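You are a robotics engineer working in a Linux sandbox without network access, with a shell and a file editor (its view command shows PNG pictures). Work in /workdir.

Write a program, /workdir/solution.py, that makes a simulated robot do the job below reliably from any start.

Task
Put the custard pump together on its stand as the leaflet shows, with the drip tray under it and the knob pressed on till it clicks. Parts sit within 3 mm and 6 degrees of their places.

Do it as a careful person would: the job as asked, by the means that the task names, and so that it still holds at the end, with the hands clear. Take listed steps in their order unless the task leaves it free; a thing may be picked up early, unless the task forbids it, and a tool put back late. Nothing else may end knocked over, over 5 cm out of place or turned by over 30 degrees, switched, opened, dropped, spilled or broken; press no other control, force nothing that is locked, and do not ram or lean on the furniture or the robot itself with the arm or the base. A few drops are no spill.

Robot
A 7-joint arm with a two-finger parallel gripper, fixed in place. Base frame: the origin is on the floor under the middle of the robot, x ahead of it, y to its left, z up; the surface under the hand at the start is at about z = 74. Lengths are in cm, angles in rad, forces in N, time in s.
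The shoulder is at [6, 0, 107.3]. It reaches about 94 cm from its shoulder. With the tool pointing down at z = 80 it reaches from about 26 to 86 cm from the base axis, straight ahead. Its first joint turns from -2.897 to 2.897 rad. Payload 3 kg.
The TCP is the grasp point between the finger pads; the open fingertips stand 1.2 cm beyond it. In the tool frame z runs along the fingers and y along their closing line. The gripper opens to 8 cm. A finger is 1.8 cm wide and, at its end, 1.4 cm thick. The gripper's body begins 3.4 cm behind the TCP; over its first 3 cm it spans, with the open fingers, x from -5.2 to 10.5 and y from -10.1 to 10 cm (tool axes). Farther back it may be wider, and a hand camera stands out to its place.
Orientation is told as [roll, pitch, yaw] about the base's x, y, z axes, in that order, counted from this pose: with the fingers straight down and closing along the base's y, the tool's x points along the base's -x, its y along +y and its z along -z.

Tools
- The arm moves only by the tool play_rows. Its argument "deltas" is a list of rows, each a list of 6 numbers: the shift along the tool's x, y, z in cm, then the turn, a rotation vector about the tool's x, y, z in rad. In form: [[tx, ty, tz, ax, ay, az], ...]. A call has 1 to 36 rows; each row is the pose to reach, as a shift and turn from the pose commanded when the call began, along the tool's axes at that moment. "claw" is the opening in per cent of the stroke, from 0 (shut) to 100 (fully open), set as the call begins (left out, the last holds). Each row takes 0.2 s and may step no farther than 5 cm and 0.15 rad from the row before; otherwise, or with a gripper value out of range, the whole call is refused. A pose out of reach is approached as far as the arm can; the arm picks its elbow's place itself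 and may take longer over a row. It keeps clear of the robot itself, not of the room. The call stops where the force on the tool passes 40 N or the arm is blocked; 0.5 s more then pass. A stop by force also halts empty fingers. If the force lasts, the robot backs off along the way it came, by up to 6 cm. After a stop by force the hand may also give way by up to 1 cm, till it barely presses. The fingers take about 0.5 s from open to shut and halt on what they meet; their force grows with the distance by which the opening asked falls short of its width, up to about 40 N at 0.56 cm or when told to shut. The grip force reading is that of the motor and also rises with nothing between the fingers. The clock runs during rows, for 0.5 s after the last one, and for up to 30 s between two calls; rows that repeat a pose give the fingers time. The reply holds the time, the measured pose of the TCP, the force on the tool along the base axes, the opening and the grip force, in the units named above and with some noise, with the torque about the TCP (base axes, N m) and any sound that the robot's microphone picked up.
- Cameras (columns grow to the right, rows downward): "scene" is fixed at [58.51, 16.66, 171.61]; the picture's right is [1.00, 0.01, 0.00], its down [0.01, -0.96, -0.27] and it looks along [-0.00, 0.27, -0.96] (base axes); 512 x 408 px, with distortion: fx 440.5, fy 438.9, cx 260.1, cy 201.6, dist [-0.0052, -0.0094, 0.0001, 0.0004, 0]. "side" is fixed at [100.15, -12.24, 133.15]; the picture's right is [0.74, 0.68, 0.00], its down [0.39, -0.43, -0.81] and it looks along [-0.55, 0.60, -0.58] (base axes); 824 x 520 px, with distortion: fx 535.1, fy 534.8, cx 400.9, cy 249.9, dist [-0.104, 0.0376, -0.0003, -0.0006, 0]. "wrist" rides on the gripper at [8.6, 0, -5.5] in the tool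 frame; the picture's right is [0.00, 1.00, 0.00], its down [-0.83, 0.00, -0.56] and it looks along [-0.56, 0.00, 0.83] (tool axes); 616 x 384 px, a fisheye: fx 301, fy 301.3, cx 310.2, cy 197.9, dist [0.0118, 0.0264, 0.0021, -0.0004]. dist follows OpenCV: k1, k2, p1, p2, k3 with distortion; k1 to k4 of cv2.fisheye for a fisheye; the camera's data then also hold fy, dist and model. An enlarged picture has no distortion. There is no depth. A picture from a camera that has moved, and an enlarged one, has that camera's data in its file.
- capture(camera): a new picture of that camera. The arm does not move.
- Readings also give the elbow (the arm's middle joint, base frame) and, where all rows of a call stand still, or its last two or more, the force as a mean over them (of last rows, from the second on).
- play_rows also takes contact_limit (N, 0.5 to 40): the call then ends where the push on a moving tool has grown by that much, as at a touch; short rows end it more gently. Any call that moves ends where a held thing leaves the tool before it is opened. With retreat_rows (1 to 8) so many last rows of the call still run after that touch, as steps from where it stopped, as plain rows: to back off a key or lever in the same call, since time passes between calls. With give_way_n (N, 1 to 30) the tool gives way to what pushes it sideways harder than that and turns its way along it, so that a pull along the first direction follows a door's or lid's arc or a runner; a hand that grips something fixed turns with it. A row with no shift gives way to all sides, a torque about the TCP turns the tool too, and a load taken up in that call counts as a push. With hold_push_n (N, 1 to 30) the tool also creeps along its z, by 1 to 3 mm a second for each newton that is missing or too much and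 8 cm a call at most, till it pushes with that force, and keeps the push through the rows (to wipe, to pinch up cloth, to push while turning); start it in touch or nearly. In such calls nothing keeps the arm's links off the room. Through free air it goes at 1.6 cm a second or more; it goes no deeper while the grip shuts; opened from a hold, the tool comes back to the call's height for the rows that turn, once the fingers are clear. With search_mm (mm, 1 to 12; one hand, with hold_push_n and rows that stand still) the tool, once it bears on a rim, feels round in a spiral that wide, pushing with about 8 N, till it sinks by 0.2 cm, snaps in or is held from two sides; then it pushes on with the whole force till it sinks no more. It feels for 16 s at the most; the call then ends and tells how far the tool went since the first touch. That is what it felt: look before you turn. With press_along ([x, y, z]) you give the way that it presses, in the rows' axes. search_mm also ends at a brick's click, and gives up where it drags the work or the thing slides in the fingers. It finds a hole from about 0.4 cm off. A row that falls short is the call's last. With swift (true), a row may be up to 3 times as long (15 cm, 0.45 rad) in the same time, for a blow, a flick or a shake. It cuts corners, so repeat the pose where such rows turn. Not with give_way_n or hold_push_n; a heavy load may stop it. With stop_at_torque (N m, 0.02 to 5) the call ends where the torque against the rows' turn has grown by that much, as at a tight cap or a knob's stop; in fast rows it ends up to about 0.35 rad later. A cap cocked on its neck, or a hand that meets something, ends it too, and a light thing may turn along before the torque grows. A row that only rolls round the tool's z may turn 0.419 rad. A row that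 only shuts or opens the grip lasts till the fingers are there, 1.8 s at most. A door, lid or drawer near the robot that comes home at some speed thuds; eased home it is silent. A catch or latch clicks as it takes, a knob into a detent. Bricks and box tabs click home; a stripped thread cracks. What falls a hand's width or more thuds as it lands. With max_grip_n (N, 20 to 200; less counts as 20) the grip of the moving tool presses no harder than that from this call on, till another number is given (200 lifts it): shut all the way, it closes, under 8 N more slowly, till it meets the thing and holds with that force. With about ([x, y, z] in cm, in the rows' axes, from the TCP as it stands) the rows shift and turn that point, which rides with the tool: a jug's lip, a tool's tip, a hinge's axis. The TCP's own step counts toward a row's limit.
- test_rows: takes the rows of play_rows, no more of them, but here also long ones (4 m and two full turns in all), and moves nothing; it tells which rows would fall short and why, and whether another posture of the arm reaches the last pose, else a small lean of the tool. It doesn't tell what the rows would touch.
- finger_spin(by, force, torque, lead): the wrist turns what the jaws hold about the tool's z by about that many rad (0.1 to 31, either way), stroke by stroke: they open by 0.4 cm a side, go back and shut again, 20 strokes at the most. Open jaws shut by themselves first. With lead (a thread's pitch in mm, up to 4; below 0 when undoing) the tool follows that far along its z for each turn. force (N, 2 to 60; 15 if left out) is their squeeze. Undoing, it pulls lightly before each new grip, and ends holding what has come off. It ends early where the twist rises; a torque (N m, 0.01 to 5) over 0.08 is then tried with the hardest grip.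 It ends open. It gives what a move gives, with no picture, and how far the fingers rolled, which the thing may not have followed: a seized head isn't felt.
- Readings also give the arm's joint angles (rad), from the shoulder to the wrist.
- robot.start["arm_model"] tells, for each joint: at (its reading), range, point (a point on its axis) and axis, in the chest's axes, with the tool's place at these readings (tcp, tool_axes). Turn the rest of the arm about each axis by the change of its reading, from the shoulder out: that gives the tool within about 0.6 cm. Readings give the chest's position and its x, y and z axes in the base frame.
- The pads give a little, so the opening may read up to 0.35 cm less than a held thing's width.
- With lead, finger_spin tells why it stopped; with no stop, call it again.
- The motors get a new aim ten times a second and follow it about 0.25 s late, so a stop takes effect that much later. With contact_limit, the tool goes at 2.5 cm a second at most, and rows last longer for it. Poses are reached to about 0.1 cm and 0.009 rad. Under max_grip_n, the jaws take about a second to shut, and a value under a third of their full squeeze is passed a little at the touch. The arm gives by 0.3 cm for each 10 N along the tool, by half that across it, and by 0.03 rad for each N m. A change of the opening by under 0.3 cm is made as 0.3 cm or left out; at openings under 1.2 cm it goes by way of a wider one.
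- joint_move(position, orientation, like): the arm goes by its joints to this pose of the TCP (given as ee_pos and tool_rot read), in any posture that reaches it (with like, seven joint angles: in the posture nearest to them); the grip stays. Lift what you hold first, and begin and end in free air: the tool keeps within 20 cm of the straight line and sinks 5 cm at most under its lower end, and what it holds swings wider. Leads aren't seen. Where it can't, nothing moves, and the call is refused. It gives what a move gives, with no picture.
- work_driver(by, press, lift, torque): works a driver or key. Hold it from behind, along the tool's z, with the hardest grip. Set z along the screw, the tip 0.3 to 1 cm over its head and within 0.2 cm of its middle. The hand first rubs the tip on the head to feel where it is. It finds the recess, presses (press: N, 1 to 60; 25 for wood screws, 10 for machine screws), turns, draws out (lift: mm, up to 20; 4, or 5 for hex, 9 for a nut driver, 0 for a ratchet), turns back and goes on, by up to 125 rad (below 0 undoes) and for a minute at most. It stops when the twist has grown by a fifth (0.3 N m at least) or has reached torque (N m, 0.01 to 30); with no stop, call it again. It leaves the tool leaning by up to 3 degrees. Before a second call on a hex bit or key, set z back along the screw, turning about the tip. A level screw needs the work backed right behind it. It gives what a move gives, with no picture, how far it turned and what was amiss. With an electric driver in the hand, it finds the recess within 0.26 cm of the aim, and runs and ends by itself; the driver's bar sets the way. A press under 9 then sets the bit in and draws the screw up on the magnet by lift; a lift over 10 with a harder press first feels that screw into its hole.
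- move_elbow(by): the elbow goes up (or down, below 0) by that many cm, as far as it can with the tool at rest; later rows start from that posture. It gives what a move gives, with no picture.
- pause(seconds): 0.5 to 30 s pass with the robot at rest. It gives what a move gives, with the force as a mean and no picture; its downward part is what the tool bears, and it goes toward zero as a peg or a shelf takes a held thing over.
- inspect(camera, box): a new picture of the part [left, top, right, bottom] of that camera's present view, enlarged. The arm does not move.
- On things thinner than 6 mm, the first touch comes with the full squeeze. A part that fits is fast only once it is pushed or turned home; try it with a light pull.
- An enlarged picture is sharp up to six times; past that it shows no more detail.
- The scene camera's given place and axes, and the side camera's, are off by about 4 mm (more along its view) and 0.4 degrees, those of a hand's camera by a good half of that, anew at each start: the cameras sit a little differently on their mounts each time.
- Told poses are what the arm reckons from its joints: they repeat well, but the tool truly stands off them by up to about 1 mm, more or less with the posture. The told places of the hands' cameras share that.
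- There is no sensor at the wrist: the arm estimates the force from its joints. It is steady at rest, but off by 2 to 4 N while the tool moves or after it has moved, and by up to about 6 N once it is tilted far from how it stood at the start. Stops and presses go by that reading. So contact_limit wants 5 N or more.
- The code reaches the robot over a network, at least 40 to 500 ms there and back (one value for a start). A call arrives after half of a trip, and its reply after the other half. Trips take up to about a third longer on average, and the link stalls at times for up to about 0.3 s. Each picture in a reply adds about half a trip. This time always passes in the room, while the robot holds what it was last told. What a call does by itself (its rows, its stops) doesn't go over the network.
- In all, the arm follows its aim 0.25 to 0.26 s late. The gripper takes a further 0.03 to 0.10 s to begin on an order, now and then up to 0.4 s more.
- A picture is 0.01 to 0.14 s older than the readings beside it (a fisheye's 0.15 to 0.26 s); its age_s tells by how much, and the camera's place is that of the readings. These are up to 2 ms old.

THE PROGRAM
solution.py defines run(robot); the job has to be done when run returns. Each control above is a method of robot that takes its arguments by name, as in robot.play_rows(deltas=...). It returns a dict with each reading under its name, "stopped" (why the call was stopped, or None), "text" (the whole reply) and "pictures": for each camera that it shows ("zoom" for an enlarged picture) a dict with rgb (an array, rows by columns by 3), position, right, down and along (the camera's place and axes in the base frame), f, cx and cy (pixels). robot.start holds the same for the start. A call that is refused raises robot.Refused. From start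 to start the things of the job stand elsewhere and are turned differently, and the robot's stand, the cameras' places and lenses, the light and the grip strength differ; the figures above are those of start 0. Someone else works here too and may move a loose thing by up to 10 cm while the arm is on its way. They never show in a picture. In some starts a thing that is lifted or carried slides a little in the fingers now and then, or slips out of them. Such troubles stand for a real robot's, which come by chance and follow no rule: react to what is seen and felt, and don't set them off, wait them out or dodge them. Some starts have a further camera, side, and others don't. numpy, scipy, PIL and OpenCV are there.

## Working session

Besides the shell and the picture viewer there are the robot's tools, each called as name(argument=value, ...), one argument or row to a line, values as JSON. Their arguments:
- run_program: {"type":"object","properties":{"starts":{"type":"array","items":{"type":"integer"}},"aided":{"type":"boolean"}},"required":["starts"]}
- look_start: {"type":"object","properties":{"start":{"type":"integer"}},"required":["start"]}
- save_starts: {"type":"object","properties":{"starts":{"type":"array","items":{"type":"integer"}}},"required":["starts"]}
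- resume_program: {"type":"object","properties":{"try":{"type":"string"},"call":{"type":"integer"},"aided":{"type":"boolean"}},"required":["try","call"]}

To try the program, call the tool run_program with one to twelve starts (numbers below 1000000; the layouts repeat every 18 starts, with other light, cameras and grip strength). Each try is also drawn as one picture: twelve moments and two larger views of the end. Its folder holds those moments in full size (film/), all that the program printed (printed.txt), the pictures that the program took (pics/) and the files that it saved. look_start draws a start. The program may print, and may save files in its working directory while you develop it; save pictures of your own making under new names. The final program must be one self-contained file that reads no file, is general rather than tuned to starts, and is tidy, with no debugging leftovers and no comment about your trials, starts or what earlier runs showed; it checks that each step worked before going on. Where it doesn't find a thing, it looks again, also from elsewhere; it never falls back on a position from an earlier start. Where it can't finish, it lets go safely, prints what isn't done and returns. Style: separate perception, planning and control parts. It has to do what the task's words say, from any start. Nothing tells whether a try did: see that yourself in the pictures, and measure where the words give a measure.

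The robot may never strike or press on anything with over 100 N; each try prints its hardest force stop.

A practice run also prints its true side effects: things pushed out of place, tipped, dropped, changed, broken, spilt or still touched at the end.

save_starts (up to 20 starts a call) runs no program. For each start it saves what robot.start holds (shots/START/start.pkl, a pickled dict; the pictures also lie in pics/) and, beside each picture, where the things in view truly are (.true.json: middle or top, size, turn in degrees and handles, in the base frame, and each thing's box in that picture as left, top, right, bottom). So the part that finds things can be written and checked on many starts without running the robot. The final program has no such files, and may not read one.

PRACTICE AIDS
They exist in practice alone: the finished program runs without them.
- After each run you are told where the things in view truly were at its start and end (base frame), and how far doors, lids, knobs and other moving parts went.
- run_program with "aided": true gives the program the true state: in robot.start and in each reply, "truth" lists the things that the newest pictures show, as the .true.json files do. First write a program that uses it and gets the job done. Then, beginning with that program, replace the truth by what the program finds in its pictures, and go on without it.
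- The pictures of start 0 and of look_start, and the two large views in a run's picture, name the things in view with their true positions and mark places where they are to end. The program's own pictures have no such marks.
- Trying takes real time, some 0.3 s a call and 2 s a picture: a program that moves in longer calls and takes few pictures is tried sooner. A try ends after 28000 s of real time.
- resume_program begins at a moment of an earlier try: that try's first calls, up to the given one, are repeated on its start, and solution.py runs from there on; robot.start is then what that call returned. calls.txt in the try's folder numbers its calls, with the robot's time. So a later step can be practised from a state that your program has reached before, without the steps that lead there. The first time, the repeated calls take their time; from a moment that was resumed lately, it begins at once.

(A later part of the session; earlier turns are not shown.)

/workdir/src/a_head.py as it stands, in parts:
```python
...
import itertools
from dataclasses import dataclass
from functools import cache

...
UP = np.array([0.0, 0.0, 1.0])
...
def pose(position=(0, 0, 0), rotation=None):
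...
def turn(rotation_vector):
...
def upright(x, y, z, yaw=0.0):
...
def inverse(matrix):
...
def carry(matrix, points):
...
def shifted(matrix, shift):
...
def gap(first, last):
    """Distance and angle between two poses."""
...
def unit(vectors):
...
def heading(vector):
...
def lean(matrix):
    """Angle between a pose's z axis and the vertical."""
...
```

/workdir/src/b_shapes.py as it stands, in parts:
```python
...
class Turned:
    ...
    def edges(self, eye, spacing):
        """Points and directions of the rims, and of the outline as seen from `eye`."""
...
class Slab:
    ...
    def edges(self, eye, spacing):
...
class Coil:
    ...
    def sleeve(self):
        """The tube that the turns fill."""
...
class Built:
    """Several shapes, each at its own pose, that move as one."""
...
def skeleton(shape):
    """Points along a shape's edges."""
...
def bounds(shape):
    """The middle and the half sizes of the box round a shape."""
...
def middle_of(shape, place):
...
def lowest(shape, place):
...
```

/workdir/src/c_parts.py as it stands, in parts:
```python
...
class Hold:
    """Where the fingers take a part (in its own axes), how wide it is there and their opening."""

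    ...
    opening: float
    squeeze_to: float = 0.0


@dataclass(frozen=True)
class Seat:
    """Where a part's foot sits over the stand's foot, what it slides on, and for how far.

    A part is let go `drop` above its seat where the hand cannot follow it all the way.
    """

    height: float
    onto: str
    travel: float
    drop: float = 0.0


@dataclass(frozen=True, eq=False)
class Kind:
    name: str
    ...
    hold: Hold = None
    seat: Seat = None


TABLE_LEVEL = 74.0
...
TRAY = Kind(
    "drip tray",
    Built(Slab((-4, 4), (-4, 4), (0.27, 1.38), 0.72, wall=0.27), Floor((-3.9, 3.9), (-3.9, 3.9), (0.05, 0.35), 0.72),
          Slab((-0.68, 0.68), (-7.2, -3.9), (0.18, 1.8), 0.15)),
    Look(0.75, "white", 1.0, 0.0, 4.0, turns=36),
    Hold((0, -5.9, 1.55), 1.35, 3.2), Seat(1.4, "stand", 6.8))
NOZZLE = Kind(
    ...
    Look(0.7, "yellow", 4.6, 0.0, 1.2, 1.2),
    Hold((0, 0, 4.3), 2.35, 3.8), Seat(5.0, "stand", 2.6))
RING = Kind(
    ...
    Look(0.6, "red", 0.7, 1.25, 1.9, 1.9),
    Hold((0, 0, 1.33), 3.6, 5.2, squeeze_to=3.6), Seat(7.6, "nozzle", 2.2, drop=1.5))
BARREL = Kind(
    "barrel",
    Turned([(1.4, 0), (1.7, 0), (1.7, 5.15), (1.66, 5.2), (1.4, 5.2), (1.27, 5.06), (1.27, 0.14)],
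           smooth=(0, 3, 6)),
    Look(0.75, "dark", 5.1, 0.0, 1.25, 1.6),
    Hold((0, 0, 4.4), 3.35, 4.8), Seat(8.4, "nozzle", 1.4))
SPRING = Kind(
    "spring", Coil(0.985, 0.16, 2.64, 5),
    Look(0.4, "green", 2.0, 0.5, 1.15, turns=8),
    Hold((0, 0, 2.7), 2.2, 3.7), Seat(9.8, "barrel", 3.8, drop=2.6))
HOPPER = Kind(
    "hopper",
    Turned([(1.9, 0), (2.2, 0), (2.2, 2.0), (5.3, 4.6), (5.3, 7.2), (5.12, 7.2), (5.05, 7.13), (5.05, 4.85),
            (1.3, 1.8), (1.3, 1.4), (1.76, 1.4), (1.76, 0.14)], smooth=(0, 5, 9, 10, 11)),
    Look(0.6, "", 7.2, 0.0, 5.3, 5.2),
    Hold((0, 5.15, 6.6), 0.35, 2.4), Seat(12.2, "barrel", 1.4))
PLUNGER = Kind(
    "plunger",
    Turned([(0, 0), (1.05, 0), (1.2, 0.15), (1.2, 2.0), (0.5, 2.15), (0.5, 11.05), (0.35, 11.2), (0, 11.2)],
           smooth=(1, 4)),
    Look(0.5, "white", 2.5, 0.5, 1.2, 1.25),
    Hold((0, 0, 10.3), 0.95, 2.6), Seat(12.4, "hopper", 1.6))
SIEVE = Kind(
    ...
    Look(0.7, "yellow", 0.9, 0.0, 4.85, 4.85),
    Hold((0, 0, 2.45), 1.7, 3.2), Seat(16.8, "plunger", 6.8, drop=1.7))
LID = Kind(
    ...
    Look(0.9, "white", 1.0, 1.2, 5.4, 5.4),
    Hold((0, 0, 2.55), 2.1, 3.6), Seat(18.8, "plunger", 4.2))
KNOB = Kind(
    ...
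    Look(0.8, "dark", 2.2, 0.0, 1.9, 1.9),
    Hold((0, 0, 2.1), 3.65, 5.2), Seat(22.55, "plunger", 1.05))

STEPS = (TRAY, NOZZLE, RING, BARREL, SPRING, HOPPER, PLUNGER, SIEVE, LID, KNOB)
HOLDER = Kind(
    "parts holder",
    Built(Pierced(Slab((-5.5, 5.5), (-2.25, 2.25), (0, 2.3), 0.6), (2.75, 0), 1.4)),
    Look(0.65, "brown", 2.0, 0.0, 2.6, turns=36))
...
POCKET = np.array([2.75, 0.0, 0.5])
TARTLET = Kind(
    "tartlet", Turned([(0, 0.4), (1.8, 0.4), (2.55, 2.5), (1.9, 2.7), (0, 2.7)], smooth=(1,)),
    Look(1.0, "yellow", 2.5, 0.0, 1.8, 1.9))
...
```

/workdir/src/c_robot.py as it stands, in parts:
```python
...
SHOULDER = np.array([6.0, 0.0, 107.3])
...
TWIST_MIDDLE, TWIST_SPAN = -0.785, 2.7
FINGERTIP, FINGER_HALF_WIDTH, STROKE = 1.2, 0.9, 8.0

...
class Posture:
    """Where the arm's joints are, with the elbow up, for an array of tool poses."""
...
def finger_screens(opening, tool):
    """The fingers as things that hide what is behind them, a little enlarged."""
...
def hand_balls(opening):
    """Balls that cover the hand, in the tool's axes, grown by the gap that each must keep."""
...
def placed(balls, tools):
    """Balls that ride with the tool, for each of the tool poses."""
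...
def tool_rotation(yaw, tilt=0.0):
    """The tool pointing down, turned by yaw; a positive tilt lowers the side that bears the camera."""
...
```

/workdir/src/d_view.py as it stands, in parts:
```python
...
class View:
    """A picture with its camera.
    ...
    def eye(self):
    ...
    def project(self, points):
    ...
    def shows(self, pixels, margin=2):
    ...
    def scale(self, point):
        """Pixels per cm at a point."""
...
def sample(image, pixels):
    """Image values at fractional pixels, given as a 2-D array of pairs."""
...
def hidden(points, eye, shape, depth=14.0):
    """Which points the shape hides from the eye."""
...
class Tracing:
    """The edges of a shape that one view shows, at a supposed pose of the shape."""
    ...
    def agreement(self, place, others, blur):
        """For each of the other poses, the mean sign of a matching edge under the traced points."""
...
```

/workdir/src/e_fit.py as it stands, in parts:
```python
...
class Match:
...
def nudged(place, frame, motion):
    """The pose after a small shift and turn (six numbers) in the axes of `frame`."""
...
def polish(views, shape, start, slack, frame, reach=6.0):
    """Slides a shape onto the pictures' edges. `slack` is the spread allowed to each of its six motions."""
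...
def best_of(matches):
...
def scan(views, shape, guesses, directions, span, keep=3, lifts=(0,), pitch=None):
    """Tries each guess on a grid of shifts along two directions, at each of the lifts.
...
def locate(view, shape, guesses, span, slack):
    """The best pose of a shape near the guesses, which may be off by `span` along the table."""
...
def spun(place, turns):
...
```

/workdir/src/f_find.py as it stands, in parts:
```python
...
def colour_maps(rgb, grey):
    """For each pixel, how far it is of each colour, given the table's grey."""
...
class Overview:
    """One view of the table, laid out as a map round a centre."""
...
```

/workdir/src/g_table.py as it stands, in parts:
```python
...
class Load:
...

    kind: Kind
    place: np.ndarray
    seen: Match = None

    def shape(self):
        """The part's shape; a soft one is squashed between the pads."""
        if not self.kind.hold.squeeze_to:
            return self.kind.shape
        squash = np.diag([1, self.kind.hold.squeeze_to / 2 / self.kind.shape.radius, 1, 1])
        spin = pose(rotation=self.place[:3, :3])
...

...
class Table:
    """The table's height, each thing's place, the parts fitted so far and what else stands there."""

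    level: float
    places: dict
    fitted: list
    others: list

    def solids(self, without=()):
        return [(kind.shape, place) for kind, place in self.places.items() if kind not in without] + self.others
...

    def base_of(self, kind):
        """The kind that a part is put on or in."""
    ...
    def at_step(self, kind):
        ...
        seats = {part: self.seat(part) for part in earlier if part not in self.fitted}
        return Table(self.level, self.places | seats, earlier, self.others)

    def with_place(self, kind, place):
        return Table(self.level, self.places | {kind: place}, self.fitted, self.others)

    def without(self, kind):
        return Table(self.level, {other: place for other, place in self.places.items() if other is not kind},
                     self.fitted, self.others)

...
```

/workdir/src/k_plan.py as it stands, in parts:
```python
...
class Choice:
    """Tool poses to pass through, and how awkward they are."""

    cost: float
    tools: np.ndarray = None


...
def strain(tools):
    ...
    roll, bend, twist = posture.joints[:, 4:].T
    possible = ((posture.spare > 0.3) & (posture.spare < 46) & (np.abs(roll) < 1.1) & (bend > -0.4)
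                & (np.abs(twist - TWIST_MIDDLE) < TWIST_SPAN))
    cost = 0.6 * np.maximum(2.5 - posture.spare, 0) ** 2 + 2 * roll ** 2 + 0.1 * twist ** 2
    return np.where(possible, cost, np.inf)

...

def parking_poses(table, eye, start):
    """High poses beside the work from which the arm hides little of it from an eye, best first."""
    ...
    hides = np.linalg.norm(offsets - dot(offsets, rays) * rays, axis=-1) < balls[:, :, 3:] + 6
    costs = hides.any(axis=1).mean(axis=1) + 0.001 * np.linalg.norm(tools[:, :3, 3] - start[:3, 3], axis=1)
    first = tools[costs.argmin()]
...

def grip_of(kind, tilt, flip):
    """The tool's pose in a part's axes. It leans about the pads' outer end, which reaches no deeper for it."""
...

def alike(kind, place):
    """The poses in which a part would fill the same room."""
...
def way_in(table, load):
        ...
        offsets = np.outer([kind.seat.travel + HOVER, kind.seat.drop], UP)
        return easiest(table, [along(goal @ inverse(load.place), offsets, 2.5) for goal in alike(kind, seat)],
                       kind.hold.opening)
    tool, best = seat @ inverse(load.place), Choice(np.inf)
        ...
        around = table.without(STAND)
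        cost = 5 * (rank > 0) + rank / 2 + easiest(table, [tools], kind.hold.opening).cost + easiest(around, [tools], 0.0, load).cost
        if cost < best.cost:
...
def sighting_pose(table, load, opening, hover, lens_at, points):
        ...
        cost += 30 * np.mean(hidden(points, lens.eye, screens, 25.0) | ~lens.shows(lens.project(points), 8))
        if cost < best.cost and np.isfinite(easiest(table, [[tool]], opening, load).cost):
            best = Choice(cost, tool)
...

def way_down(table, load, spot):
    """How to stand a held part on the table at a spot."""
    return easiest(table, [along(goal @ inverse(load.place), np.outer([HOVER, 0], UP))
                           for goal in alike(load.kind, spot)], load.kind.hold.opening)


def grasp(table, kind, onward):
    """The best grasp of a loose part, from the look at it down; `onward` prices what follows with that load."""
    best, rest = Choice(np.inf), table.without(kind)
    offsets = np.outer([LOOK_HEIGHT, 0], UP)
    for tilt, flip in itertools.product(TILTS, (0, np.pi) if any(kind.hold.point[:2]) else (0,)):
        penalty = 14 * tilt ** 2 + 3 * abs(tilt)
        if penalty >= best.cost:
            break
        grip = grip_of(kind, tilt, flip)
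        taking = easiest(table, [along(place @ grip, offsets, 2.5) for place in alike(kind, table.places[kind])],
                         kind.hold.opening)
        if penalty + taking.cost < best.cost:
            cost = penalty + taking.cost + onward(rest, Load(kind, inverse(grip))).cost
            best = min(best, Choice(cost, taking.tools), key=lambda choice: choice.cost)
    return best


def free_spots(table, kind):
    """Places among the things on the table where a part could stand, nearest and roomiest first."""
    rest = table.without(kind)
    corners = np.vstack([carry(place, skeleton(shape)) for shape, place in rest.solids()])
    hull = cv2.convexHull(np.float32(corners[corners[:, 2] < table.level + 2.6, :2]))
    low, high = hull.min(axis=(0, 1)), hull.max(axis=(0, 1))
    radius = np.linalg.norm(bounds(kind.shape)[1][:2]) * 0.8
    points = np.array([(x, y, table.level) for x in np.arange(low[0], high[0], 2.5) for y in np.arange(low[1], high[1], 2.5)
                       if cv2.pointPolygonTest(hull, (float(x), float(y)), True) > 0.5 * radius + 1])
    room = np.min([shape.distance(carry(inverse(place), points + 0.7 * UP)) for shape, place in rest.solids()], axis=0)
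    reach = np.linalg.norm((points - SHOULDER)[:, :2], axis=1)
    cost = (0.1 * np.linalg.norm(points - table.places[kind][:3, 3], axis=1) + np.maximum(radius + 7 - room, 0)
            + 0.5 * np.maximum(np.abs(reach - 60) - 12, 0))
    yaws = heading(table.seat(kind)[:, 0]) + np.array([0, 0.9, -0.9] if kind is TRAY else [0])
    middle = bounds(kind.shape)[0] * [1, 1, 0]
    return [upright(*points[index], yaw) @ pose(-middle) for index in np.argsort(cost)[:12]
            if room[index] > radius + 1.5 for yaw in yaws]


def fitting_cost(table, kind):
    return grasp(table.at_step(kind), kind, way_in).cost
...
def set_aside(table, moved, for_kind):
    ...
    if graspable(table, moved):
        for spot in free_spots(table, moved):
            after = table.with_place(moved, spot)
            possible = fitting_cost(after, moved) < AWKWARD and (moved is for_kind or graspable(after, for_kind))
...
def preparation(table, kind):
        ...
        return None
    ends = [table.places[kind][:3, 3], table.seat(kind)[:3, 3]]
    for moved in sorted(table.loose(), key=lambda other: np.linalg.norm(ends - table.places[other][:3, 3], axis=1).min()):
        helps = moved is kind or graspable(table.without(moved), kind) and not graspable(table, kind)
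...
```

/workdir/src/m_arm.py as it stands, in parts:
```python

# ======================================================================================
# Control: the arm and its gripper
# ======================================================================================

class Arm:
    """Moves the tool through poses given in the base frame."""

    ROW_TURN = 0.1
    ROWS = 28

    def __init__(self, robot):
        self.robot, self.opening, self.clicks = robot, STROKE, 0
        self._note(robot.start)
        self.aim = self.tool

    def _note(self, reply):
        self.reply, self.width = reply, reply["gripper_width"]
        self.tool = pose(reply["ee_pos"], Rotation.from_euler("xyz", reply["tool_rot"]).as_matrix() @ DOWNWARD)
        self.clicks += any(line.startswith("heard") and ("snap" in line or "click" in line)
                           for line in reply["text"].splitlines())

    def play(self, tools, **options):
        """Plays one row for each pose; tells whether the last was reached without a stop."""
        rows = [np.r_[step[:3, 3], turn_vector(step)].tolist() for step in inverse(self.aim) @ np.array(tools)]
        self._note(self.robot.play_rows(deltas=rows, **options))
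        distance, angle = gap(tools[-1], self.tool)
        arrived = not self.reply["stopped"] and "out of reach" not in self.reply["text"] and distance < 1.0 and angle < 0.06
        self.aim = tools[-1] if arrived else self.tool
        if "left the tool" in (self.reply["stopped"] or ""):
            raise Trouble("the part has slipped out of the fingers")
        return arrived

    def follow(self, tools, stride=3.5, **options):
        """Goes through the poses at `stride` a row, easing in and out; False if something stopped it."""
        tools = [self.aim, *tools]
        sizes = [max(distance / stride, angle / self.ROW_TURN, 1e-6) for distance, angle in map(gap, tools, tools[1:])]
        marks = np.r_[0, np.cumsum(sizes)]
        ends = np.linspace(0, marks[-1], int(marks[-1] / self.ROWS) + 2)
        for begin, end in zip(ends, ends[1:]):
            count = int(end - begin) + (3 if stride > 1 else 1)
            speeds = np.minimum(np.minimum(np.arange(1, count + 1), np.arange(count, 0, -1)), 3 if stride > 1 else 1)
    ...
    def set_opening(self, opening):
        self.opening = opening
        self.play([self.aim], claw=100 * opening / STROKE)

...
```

```bash
cd /workdir && python3 - <<'E'
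def sub(path, old, new, n=1):
    s = open(path).read(); assert s.count(old) >= 1, (path, old); open(path, 'w').write(s.replace(old, new, n))
c='src/c_parts.py'
sub(c, '''    squeeze_to: float = 0.0

''', '''    squeeze_to: float = 0.0
    endwise: bool = False


@dataclass(frozen=True)
class Rest:
    """How a part may lie after a fall, and how the pads can take it then.

    `leans` are those of its axis, in degrees; `colour` shows most at `anchor`, a height on that axis.
    """

    leans: tuple
    colour: str
    anchor: float
    holds: tuple = ()
    reversible: bool = False

''')
sub(c, '''    seat: Seat = None
''', '''    seat: Seat = None
    rest: Rest = None
''')
sub(c, 'Seat(1.4, "stand", 6.8))', 'Seat(1.4, "stand", 6.8), Rest((0,), "white", 0.7))')
sub(c, 'Seat(5.0, "stand", 2.6))', '''Seat(5.0, "stand", 2.6),
    Rest((0, 90, 180), "yellow", 2.8,
         (Hold((0, 0, 3.9), 2.35, 3.8), Hold((0, 0, 1.2), 1.55, 3.2), Hold((0, 0, 2.4), 4.75, 6.0, endwise=True))))''')
sub(c, 'Hold((0, 0, 1.33), 3.6, 5.2, squeeze_to=3.6), Seat(7.6, "nozzle", 2.2, drop=1.5))', '''Hold((0, 0, 1.33), 3.55, 5.2, squeeze_to=3.55), Seat(7.6, "nozzle", 2.2, drop=1.5),
    Rest((0, 90), "red", 0.4, (Hold((0, 0, 0.6), 3.55, 5.2, squeeze_to=3.55),), reversible=True))''')
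sub(c, 'Seat(8.4, "nozzle", 1.4))', '''Seat(8.4, "nozzle", 1.4),
    Rest((0, 90), "steel", 2.6, (Hold((0, 0, 3.8), 3.35, 4.8), Hold((0, 0, 2.6), 5.15, 6.4, endwise=True)),
         reversible=True))''')
sub(c, 'Seat(9.8, "barrel", 3.8, drop=2.6))', '''Seat(9.8, "barrel", 3.8, drop=2.7),
    Rest((0, 90), "green", 1.3, (Hold((0, 0, 2.35), 2.2, 3.7), Hold((0, 0, 1.3), 2.6, 4.0, endwise=True)),
         reversible=True))''')
sub(c, 'Seat(12.2, "barrel", 1.4))', '''Seat(12.2, "barrel", 1.4),
    Rest((0, 56, 90, 180), "steel", 4.3, tuple(Hold((0, side, 6.3), 0.35, 2.4) for side in (-5.15, 5.15))))''')
sub(c, 'Seat(12.4, "hopper", 1.6))', '''Seat(12.4, "hopper", 1.6),
    Rest((0, 94), "white", 1.5, tuple(Hold((0, 0, height), 0.95, 2.6) for height in (9.8, 8.0, 5.5, 3.6))))''')
sub(c, 'Seat(16.8, "plunger", 6.8, drop=1.7))', 'Seat(16.8, "plunger", 6.8, drop=1.7), Rest((0, 164), "yellow", 0.5))')
sub(c, 'Seat(18.8, "plunger", 4.2))', 'Seat(18.8, "plunger", 4.2), Rest((0, 159), "white", 0.8))')
sub(c, 'Seat(22.55, "plunger", 1.05))', '''Seat(22.55, "plunger", 1.05),
    Rest((0, 58, 90, 180), "dark", 1.5,
         (Hold((0, 0, 1.7), 3.65, 5.2), Hold((0, 0, -0.2), 2.35, 3.9), Hold((0, 0, 1.35), 2.65, 4.4, endwise=True))))''')
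s=open(c).read().rstrip()+'''


def is_upright(place):
    return lean(place) < 0.35


def resting(kind, point, angle, yaw):
    """The place of a part that rests at a point, anchor over it, with its axis leaning by an angle toward yaw."""
    place = pose(rotation=turn(yaw * UP) @ turn([0, angle, 0])) @ pose(-kind.rest.anchor * UP)
    return shifted(place, point - (lowest(kind.shape, place) if angle else place[2, 3]) * UP)


def ends(kind, place):
    """A part's place, and the same room filled the other way up if both its ends are alike."""
    return [place, place @ pose(kind.shape.height * UP, turn([np.pi, 0, 0]))] if kind.rest.reversible else [place]


def squared(place, direction):
    """A round part's place, spun about its axis so that its y comes nearest to a direction."""
    return place @ upright(0, 0, 0, heading(direction @ place[:3, :3]) - np.pi / 2)
'''
open(c,'w').write(s)

g='src/g_table.py'
sub(g, '''    kind: Kind
    place: np.ndarray
    seen''', '''    kind: Kind
    hold: Hold
    place: np.ndarray
    seen''')
sub(g, 'if not self.kind.hold.squeeze_to', 'if not self.hold.squeeze_to')
sub(g, 'self.kind.hold.squeeze_to / 2', 'self.hold.squeeze_to / 2')
sub(g, '''    def base_of(''', '''    def next_part(self):
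        return STEPS[len(self.fitted)]

    def on_pump(self, kind):
        return np.linalg.norm((self.places[kind] - self.seat(kind))[:2, 3]) < 3

    def underneath(self, kind):
        """The point that a part rests on, below its anchor."""
        place = self.places[kind]
        height = place[2, 3] if is_upright(place) else lowest(kind.shape, place)
        return np.r_[carry(place, kind.rest.anchor * UP)[:2], max(height, self.level)]

    def base_of(''')

open('src/h_eyes.py','w').write('''

# ======================================================================================
# Perception: taking pictures and measuring single things
# ======================================================================================

class Eyes:
    """The cameras, with the corrections found for their mounts."""

    def __init__(self, robot, arm):
        self.robot, self.arm = robot, arm
        self.lenses = robot.start["pictures"]
        self.mounts = {camera: np.eye(4) for camera in self.lenses}
        self.fixed = [camera for camera in ("scene", "side") if camera in self.lenses]
        self.on_tool = inverse(arm.tool) @ View(self.lenses["wrist"]).told

    def lens(self, camera, tool=None):
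        """A view without a fresh picture, for working out what a camera would show."""
        view = View(self.lenses[camera], self.mounts[camera])
        if camera == "wrist":
            view.camera = (self.arm.tool if tool is None else tool) @ self.on_tool @ self.mounts[camera]
        return view

    def hand_lens(self, tool):
        return self.lens("wrist", tool)

    def zoom(self, camera, points, margin, solids=()):
        """An enlarged view of points, with a margin in cm round them; solids and fingers may hide some of it."""
        lens, centre = self.lens(camera), np.mean(points, axis=0)
        pixels = np.clip(lens.project(points), 0, lens.size)
        low, high = pixels.min(axis=0), pixels.max(axis=0)
        half = np.clip((high - low).max() / 2 + margin * lens.scale(centre), 24, lens.size.min() / 2)
        middle = np.clip((low + high) / 2, half, lens.size - half)
        box = np.int32(np.r_[middle - half, middle + half]).tolist()
        view = View(self.robot.inspect(camera=camera, box=box)["pictures"]["zoom"], self.mounts[camera])
        ray = centre + np.outer(np.arange(0, 25, 1.5), unit(view.eye - centre))
        near = [(shape, place) for shape, place in [*solids, *finger_screens(self.arm.width, self.arm.tool)]
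                if shape.distance(carry(inverse(place), ray)).min() < 7.5]
        view.screens = Built(*near) if near else None
        return view

    def close(self, camera, shape, place, margin, solids=()):
        return self.zoom(camera, carry(place, skeleton(shape)), margin, solids)

    def realign(self, camera, shift):
        """Corrects a fixed camera whose findings were off by a shift."""
        view = self.lens(camera)
        self.mounts[camera] = inverse(view.told) @ shifted(view.camera, shift)

    def overview(self, camera, centre, radius, solids):
        """A fresh map of the table without what the robot and the known solids hide."""
        view = View(self.robot.capture(camera=camera)["pictures"][camera], self.mounts[camera])
        overview, tool = Overview(view, centre, radius), self.arm.tool
        if camera != "wrist":
            overview.cover_balls(np.vstack([Posture(tool[None]).balls()[0], placed(hand_balls(STROKE), tool[None])[0]]))
        for shape, place in solids + finger_screens(self.arm.width, tool):
            overview.cover(shape, place)
        return overview

    def find(self, camera, overview, kind, before=None):
        """Where the kind stands, or None. A new place has to hold up in an enlarged picture."""
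        matches = [match for match in overview.find(kind) if match.score > 0.7 * kind.look.least]
        if matches and before is not None and same_place(kind, matches[0].place, before):
            return before
        confirmed = []
        for match in matches:
            if match.score > matches[0].score - 0.2 or not confirmed:
                view = self.close(camera, kind.shape, match.place, 2.5)
                near = Overview(view, match.place[:3, 3], 4 + 2 * kind.look.outer, overview.grey)
                least = max([kind.look.least] + [found.score for rival in rivals_of(kind) for found in near.find(rival, 1)
                                                 if gap(found.place, match.place)[0] < 2.5])
                confirmed += [found for found in near.find(kind, 1) if found.score > least]
        return best_of(confirmed).place if confirmed else None

    def find_in_holder(self, camera, holder):
        """The plunger's place in either of the holder's pockets, or None."""
        places = [place @ pose(POCKET) for place in spun(holder, 2)]
        view = self.zoom(camera, np.vstack([carry(place, skeleton(PLUNGER.shape)) for place in places]), 1.5)
        matches = []
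        for place in places:
            view.screens = Built((HOLDER.shape, place @ pose(-POCKET)))
            matches.append(measure_resting(view, PLUNGER, place, 0.3))
        best = best_of(matches)
        return upright(*best.place[:3, 3], heading(best.place[:3, 3] - holder[:3, 3])) if best.score > 0.15 else None


def rivals_of(kind):
    """The other kinds that it could be taken for."""
    return [other for other in (*STEPS, TARTLET) if other is not kind and other.look.colour == kind.look.colour
            and abs(other.look.outer - kind.look.outer) < 1.5]


def same_place(kind, first, second):
    distance, angle = gap(first, second)
    return distance < 0.9 and lean(second) < 0.2 and (kind is not TRAY or angle < 0.1)


def clear_score(kind):
    """The score of a fit that leaves no doubt; the spring's thin turns never score as well as solid edges."""
    return 0.19 if kind is SPRING else 0.3


def measure_resting(view, kind, place, span):
    """Fits a thing that rests as it did at a place, but may have been shifted along the table."""
    spinning = kind is SPRING and is_upright(place)
    turning = 0.4 if spinning else 0.1 * (kind.look.turns > 1 or not is_upright(place))
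    return locate(view, kind.shape, spun(place, 8 if spinning else 1), span, np.array([1, 1, 0.03, 0, 0, turning]))


def measure_fallen(views, kind, point, level):
    """Fits a part that may stand or lie in any way near a point, also with one end on something low."""
    rough = kind.shape.sleeve() if kind is SPRING else kind.shape
    step = min(0.26, 0.6 / np.linalg.norm(skeleton(rough) - kind.rest.anchor * UP, axis=1).max())
    slack = np.array([0.5, 0.5, 0.3, 0.15, 0.15, 0.15])
    matches = []
    for angle in np.radians(kind.rest.leans):
        aslant = 0 < angle < np.pi
        guesses = [resting(kind, point, angle + tip, yaw) for tip in ((0, -1.2 * step, 1.2 * step) if aslant else (0,))
                   for yaw in np.arange(0, 2 * np.pi, step if aslant or kind is TRAY else 7)]
        found, reach = scan(views, rough, guesses, np.eye(3)[:2], 3.0, keep=6, lifts=(0, 0.7, 1.4), pitch=0.3)
        for match in found:
            match = polish(views, rough, match.place, slack, pose(middle_of(rough, match.place)), 2 + 1.5 * reach)
            matches.append(Match(match.place, match.score - 0.3 * max(level - 0.15 - lowest(rough, match.place), 0)))
    best = best_of(matches)
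    place = min(ends(kind, best.place), key=lean)
    if lean(place) < 0.07 and place[2, 3] < level + 0.25:
        place = upright(*middle_of(rough, place)[:2], level, heading(place[:, 0])) @ pose(-bounds(rough)[0] * [1, 1, 0])
    if kind is SPRING:
        return best_of(polish(views, kind.shape, start, np.array([0.1, 0.1, 0.15, 0.02, 0.02, 0.4]), start)
                       for start in spun(place, 8))
    return Match(place, best.score)


def measure_held(view, load, tool):
    """Fits a part in the hand, which may have slid along the pads or swung between them."""
    shape = load.shape()
    if load.seen is None:
        return polish([view], shape, tool @ load.place, np.array([0.1, 0.1, 0.1, 0.01, 0.012, 0.004]), tool, 12.0)
    start, sagging = tool @ load.seen.place, load.kind is HOPPER
    near = polish([view], shape, start, np.array([0.1, 0.01, 0.1, 0.01 * sagging, 0.012, 0]), tool, 12.0)
    if near.score > 0.85 * load.seen.score:
        return near
    guesses = [nudged(shifted(start, -0.6 * UP), tool, np.array([0, 0, 0, sag, swing, 0]))
               for sag in ((0, -0.06, 0.06) if sagging else (0,)) for swing in (0, -0.12, 0.12, -0.3, 0.3, -0.5, 0.5)]
    found, step = scan([view], shape, guesses, tool[:3, [0, 2]].T, 1.4, keep=4)
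    slack = np.array([0.4, 0.02 + 0.1 * sagging, 0.4, 0.05 * sagging, 0.1, 0.03 * sagging])
    far = best_of(polish([view], shape, match.place, slack, tool, 2 + 1.5 * step) for match in found)
    return far if far.score > near.score + 0.03 else near


def measure_seated(view, kind, seat):
    """Fits a part that is at its seat or has stuck on the way there."""
    if kind is TRAY:
        on_rails = [nudged(seat, seat, np.array([0, 0, 0.3, 0, roll, 0])) for roll in (-0.075, 0.075)]
        found, step = scan([view], kind.shape, [seat, *on_rails], seat[:3, :2].T, 0.8, keep=6)
        slack = np.array([0.2, 0.2, 0.05, 0.02, 0.01, 0.03])
    else:
        leaning = 0.1 if kind is PLUNGER else 0.0
        places = np.array([nudged(seat, seat, np.array([0, 0, rise, x, y, 0]))
                           for x, y in itertools.product(np.arange(-leaning, leaning + 0.01, 0.02), repeat=2)
                           for rise in np.arange(-0.2, kind.seat.travel + 0.5, 0.08)])
        scores = Tracing(view, kind.shape, seat).agreement(seat, places, 3.0)
        found, step = [Match(places[scores.argmax()], 0.0), Match(seat, 0.0)], 4.0
        slack = np.array([0.08, 0.08, 0.3, 0.04, 0.04, 0])
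    return best_of(polish([view], kind.shape, match.place, slack, pose(match.place[:3, 3]), 2 + 1.5 * step)
                   for match in found)


def measure_rod(view, place):
    """Fits the plunger, which may lean about its foot."""
    foot = pose(place[:3, 3])
    guesses = np.array([foot @ pose(rotation=turn([x, y, 0]))
                        for x, y in itertools.product(np.arange(-0.12, 0.13, 0.01), repeat=2)])
    start = guesses[Tracing(view, PLUNGER.shape, foot).agreement(foot, guesses, 4.0).argmax()]
    return polish([view], PLUNGER.shape, start, np.array([0.1, 0.1, 0.03, 0.05, 0.05, 0]), foot, 10.0)


def colour_shares(view, colour, place, radii):
    """For circles round a pose's z axis, how much of each shows a colour."""
    rays = np.array([spot[:3, 0] for spot in spun(place, 36)])
    pixels = view.project(place[:3, 3] + np.array(radii)[:, None, None] * rays)
    return sample(colour_maps(view.rgb, np.full(3, 100))[colour], pixels).mean(axis=1)


def ring_is_at(view, place):
    return colour_shares(view, "red", place @ pose(0.5 * UP), [1.55])[0] > 0.3


def spring_is_in(view, barrel):
    """Whether the barrel's mouth shows green, with none of it standing over the rim."""
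    *mouth, rim = colour_shares(view, "green", barrel @ pose(BARREL.shape.height * UP), [0.4, 0.7, 1.0, 1.55])
    return np.mean(mouth) > 0.3 and rim < 0.1
''')

k='src/k_plan.py'
sub(k, '''    """Tool poses to pass through, and how awkward they are."""

    cost: float
    tools: np.ndarray = None
''', '''    """Tool poses to pass through and how awkward they are; for a grasp, also the load that it gives."""

    cost: float
    tools: np.ndarray = None
    load: Load = None
''')
sub(k, '''    possible = ((posture.spare > 0.3) & (posture.spare < 46) & (np.abs(roll) < 1.1) & (bend > -0.4)
                & (np.abs(twist - TWIST_MIDDLE) < TWIST_SPAN))
    cost = 0.6 * np.maximum(2.5 - posture.spare, 0) ** 2 + 2 * roll ** 2 + 0.1 * twist ** 2
''', '''    tilt = np.arccos(np.clip(-tools[:, 2, 2], -1, 1))
    possible = ((posture.spare > 0.3) & (posture.spare < 46) & (np.abs(roll) < 1.1) & (bend > -0.4)
                & (np.abs(twist - TWIST_MIDDLE) < TWIST_SPAN) & (tilt < 1.15))
    cost = (0.6 * np.maximum(2.5 - posture.spare, 0) ** 2 + 2 * roll ** 2 + 0.1 * twist ** 2
            + 30 * np.maximum(tilt - 0.8, 0) ** 2)
''')
s=open(k).read()
i=s.index('def grip_of('); j=s.index('def alike(')
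s=s[:i]+'''def viewing_poses(table, kind, point, lens_at):
    """Two poses from which the hand camera sees, from different sides, a part that may rest at a point."""
    over = point + max(2 * bounds(kind.shape)[1][2] + 5, 11) * UP
    points = np.array([carry(place, [1.5, 0, 1]) for place in spun(pose(point), 8)])
    solids, choices = Built(*table.solids()), []
    for yaw in heading(point - SHOULDER) + np.arange(-1.6, 3.3, 0.4):
        tools = within_reach([pose(over + lift * UP, tool_rotation(yaw)) for lift in (0, 4, 8, 13)])
        choice = easiest(table, tools[:, None], STROKE)
        if np.isfinite(choice.cost):
            lens = lens_at(choice.tools[0])
            unseen = hidden(points, lens.eye, solids, 25.0) | ~lens.shows(lens.project(points), 30)
            choices.append((choice.cost + 30 * unseen.mean(), unit(lens.eye - point), choice.tools[0]))
    pairs = [(first[0] + second[0] + 25 * first[1] @ second[1], first[2], second[2])
             for first, second in itertools.combinations(choices, 2)]
    return min(pairs, key=lambda pair: pair[0])[1:] if pairs else ()


def tip_reach(tilt):
    """How far below the pads' pivot the fingers end when the tool is tilted."""
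    return (FINGERTIP - PAD_PIVOT) * np.cos(tilt) + FINGER_HALF_WIDTH * abs(np.sin(tilt))


def grip_of(kind, tilt, flip):
    """The tool's pose in an upright part's axes. The fingers reach no deeper for a tilt."""
    rotation = tool_rotation(np.pi / 2 * (kind is TRAY) + flip, tilt)
    return pose(kind.hold.point + (tip_reach(tilt) - FINGERTIP) * UP, rotation) @ pose(-PAD_PIVOT * UP)


'''+s[j:]
s=s.replace('''offsets, 2.5) for goal in alike(kind, seat)],
                       kind.hold.opening)''','''offsets, 2.5) for goal in alike(kind, seat)],
                       load.hold.opening)''').replace('easiest(table, [tools], kind.hold.opening)','easiest(table, [tools], load.hold.opening)')
s=s.replace('''        if cost < best.cost and np.isfinite(easiest(table, [[tool]], opening, load).cost):''','''        cost += 20 * max(0.65 - unit(lens.eye - points.mean(axis=0))[2], 0)
        if cost < best.cost and np.isfinite(easiest(table, [[tool]], opening, load).cost):''')
i=s.index('def way_down('); j=s.index('def fitting_cost(')
s=s[:i]+'''def way_down(table, load, spot):
    """How to put a held part on the table at a spot."""
    held = load.place if is_upright(spot) else squared(load.place, np.array([0, 1, 0]))
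    return easiest(table, [along(goal @ inverse(held), np.outer([HOVER, 0], UP)) for goal in alike(load.kind, spot)],
                   load.hold.opening)


def upright_grips(kind, place):
    """For each way to take a standing part: its price, the load, and the options from the look at it down."""
    for tilt, flip in itertools.product(TILTS, (0, np.pi) if any(kind.hold.point[:2]) else (0,)):
        grip = grip_of(kind, tilt, flip)
        yield (14 * tilt ** 2 + 3 * abs(tilt), Load(kind, kind.hold, inverse(grip)),
               [along(spot @ grip, np.outer([LOOK_HEIGHT, 0], UP), 2.5) for spot in alike(kind, place)])


def fallen_grips(kind, place, level):
    """The same for a part that lies or stands on its head; the fingers close along the table."""
    for tilt, hold, end, side, depth in itertools.product(TILTS, kind.rest.holds, ends(kind, place), (0, np.pi), (1.0, 0.6)):
        yaw = heading(end[:, 2])
        point = carry(squared(end, turn(yaw * UP)[:, 1]), hold.point)
        bite = min(depth + 0.2 * abs(np.sin(tilt)), point[2] - level - 0.22)
        if bite < 0.5 or (depth < 1 and bite < depth):
            continue
        rotation = tool_rotation(yaw + side + np.pi / 2 * hold.endwise, tilt)
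        tool = pose(point + (tip_reach(tilt) - bite) * UP, rotation) @ pose(-PAD_PIVOT * UP)
        load = Load(kind, hold, inverse(tool) @ end)
        tools = [spot @ inverse(load.place) for spot in spun(end, 12 if lean(end) > np.pi - 0.2 else 1)]
        yield (3 * tilt ** 2 + 6 * max(1 - bite, 0) + 2 * hold.endwise, load,
               [along(tool, np.outer([-LOOK_HEIGHT, 0], tool[:3, 2]), 2.5) for tool in tools])


def grasp(table, kind, onward):
    """The best grasp of a loose part; `onward` prices what follows with that load."""
    best, rest, place = Choice(np.inf), table.without(kind), table.places[kind]
    for price, load, options in upright_grips(kind, place) if is_upright(place) else fallen_grips(kind, place, table.level):
        if price < best.cost and price + (taking := easiest(table, options, load.hold.opening)).cost < best.cost:
            cost = price + taking.cost + onward(rest, load).cost
            if cost < best.cost:
                best = Choice(cost, taking.tools, load)
    return best


def free_points(table, kind, radius):
    """Points among the things on the table with a radius free round them, nearest and roomiest first."""
    solids = table.without(kind).solids()
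    corners = np.vstack([carry(place, skeleton(shape)) for shape, place in solids])
    hull = cv2.convexHull(np.float32(np.vstack([corners[corners[:, 2] < table.level + 2.6, :2], table.ground])))
    low, high = hull.min(axis=(0, 1)), hull.max(axis=(0, 1))
    points = np.array([(x, y, table.level) for x in np.arange(low[0], high[0], 2.5) for y in np.arange(low[1], high[1], 2.5)
                       if cv2.pointPolygonTest(hull, (float(x), float(y)), True) > 0.5 * radius + 1])
    room = np.min([shape.distance(carry(inverse(place), points + 0.7 * UP)) for shape, place in solids], axis=0)
    reach = np.linalg.norm((points - SHOULDER)[:, :2], axis=1)
    cost = (0.1 * np.linalg.norm(points - table.places[kind][:3, 3], axis=1) + np.maximum(radius + 7 - room, 0)
            + 0.5 * np.maximum(np.abs(reach - 60) - 12, 0))
    return [points[index] for index in np.argsort(cost)[:12] if room[index] > radius + 1.5]


def standing_spots(table, kind):
    middle, half = bounds(kind.shape)
    yaws = heading(table.seat(kind)[:, 0]) + np.array([0, 0.9, -0.9] if kind is TRAY else [0])
    return [upright(*point, yaw) @ pose(-middle * [1, 1, 0])
            for point in free_points(table, kind, 0.8 * np.linalg.norm(half[:2])) for yaw in yaws]


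def lying_spots(table, kind):
    """Free places for a part on its side; one that stands on its head may be let go before it is quite there."""
    leans = [angle for angle in kind.rest.leans if 0 < angle < 120] + [103] * (lean(table.places[kind]) > 2.5)
    places = [(point, resting(kind, point, np.radians(angle), yaw)) for angle in leans
              for point in free_points(table, kind, bounds(kind.shape)[1].max() + 3)[::3]
              for yaw in np.arange(8) * np.pi / 4]
    return [shifted(place, (point - middle_of(kind.shape, place)) * [1, 1, 0]) for point, place in places]


'''+s[j:]
s=s.replace('''        for spot in free_spots(table, moved):
''','''        for spot in standing_spots(table, moved) + ([] if is_upright(table.places[moved]) else lying_spots(table, moved)):
''')
s=s.replace('    ends = [table.places[kind][:3, 3], table.seat(kind)[:3, 3]]','    sites = [table.places[kind][:3, 3], table.seat(kind)[:3, 3]]').replace('np.linalg.norm(ends - table','np.linalg.norm(sites - table')
s=s.replace('''def parking_poses(table, eye, start):''','''def parking_poses(table, eye):''').replace(''' + 0.001 * np.linalg.norm(tools[:, :3, 3] - start[:3, 3], axis=1)''',''' + 0.001 * np.linalg.norm(tools[:, :3, 3] - centre, axis=1)''')
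open(k,'w').write(s)
sub('src/c_robot.py', 'FINGERTIP, FINGER_HALF_WIDTH, STROKE = 1.2, 0.9, 8.0', 'FINGERTIP, PAD_PIVOT, FINGER_HALF_WIDTH, STROKE = 1.2, 0.7, 0.9, 8.0')
sub('src/a_head.py', 'from dataclasses import dataclass\n', 'from dataclasses import dataclass, replace\n')
sub(g, '''    """The table's height, each thing's place, the parts fitted so far and what else stands there."""
''', '''    """The table's height, each thing's place, the parts fitted so far and what else stands there.

    `ground` lists points where things have stood, which are therefore on the table.
    """
''')
sub(g, '''    others: list
''', '''    others: list
    ground: list
''')
sub(g, 'return Table(self.level, self.places | seats, earlier, self.others)', 'return replace(self, places=self.places | seats, fitted=earlier)')
sub(g, 'return Table(self.level, self.places | {kind: place}, self.fitted, self.others)', 'return replace(self, places=self.places | {kind: place})')
sub(g, '''return Table(self.level, {other: place for other, place in self.places.items() if other is not kind},
                     self.fitted, self.others)''', 'return replace(self, places={other: place for other, place in self.places.items() if other is not kind})')
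m='src/m_arm.py'
sub(m, '''        arrived = not self.reply["stopped"] and "out of reach" not in self.reply["text"] and distance < 1.0 and angle < 0.06
        self.aim = tools[-1] if arrived else self.tool
''', '''        ended = self.reply["stopped"] or "out of reach" in self.reply["text"]
        self.aim = self.tool if ended else tools[-1]
''')
sub(m, '        return arrived\n', '        return not ended and distance < 1.0 and angle < 0.06\n')
sub(m, '''        self.opening = opening
        self.play([self.aim], claw=100 * opening / STROKE)''', '''        self.opening = min(opening, STROKE)
        self.play([self.aim], claw=100 * self.opening / STROKE)''')
E
```

```text
(no output)
```

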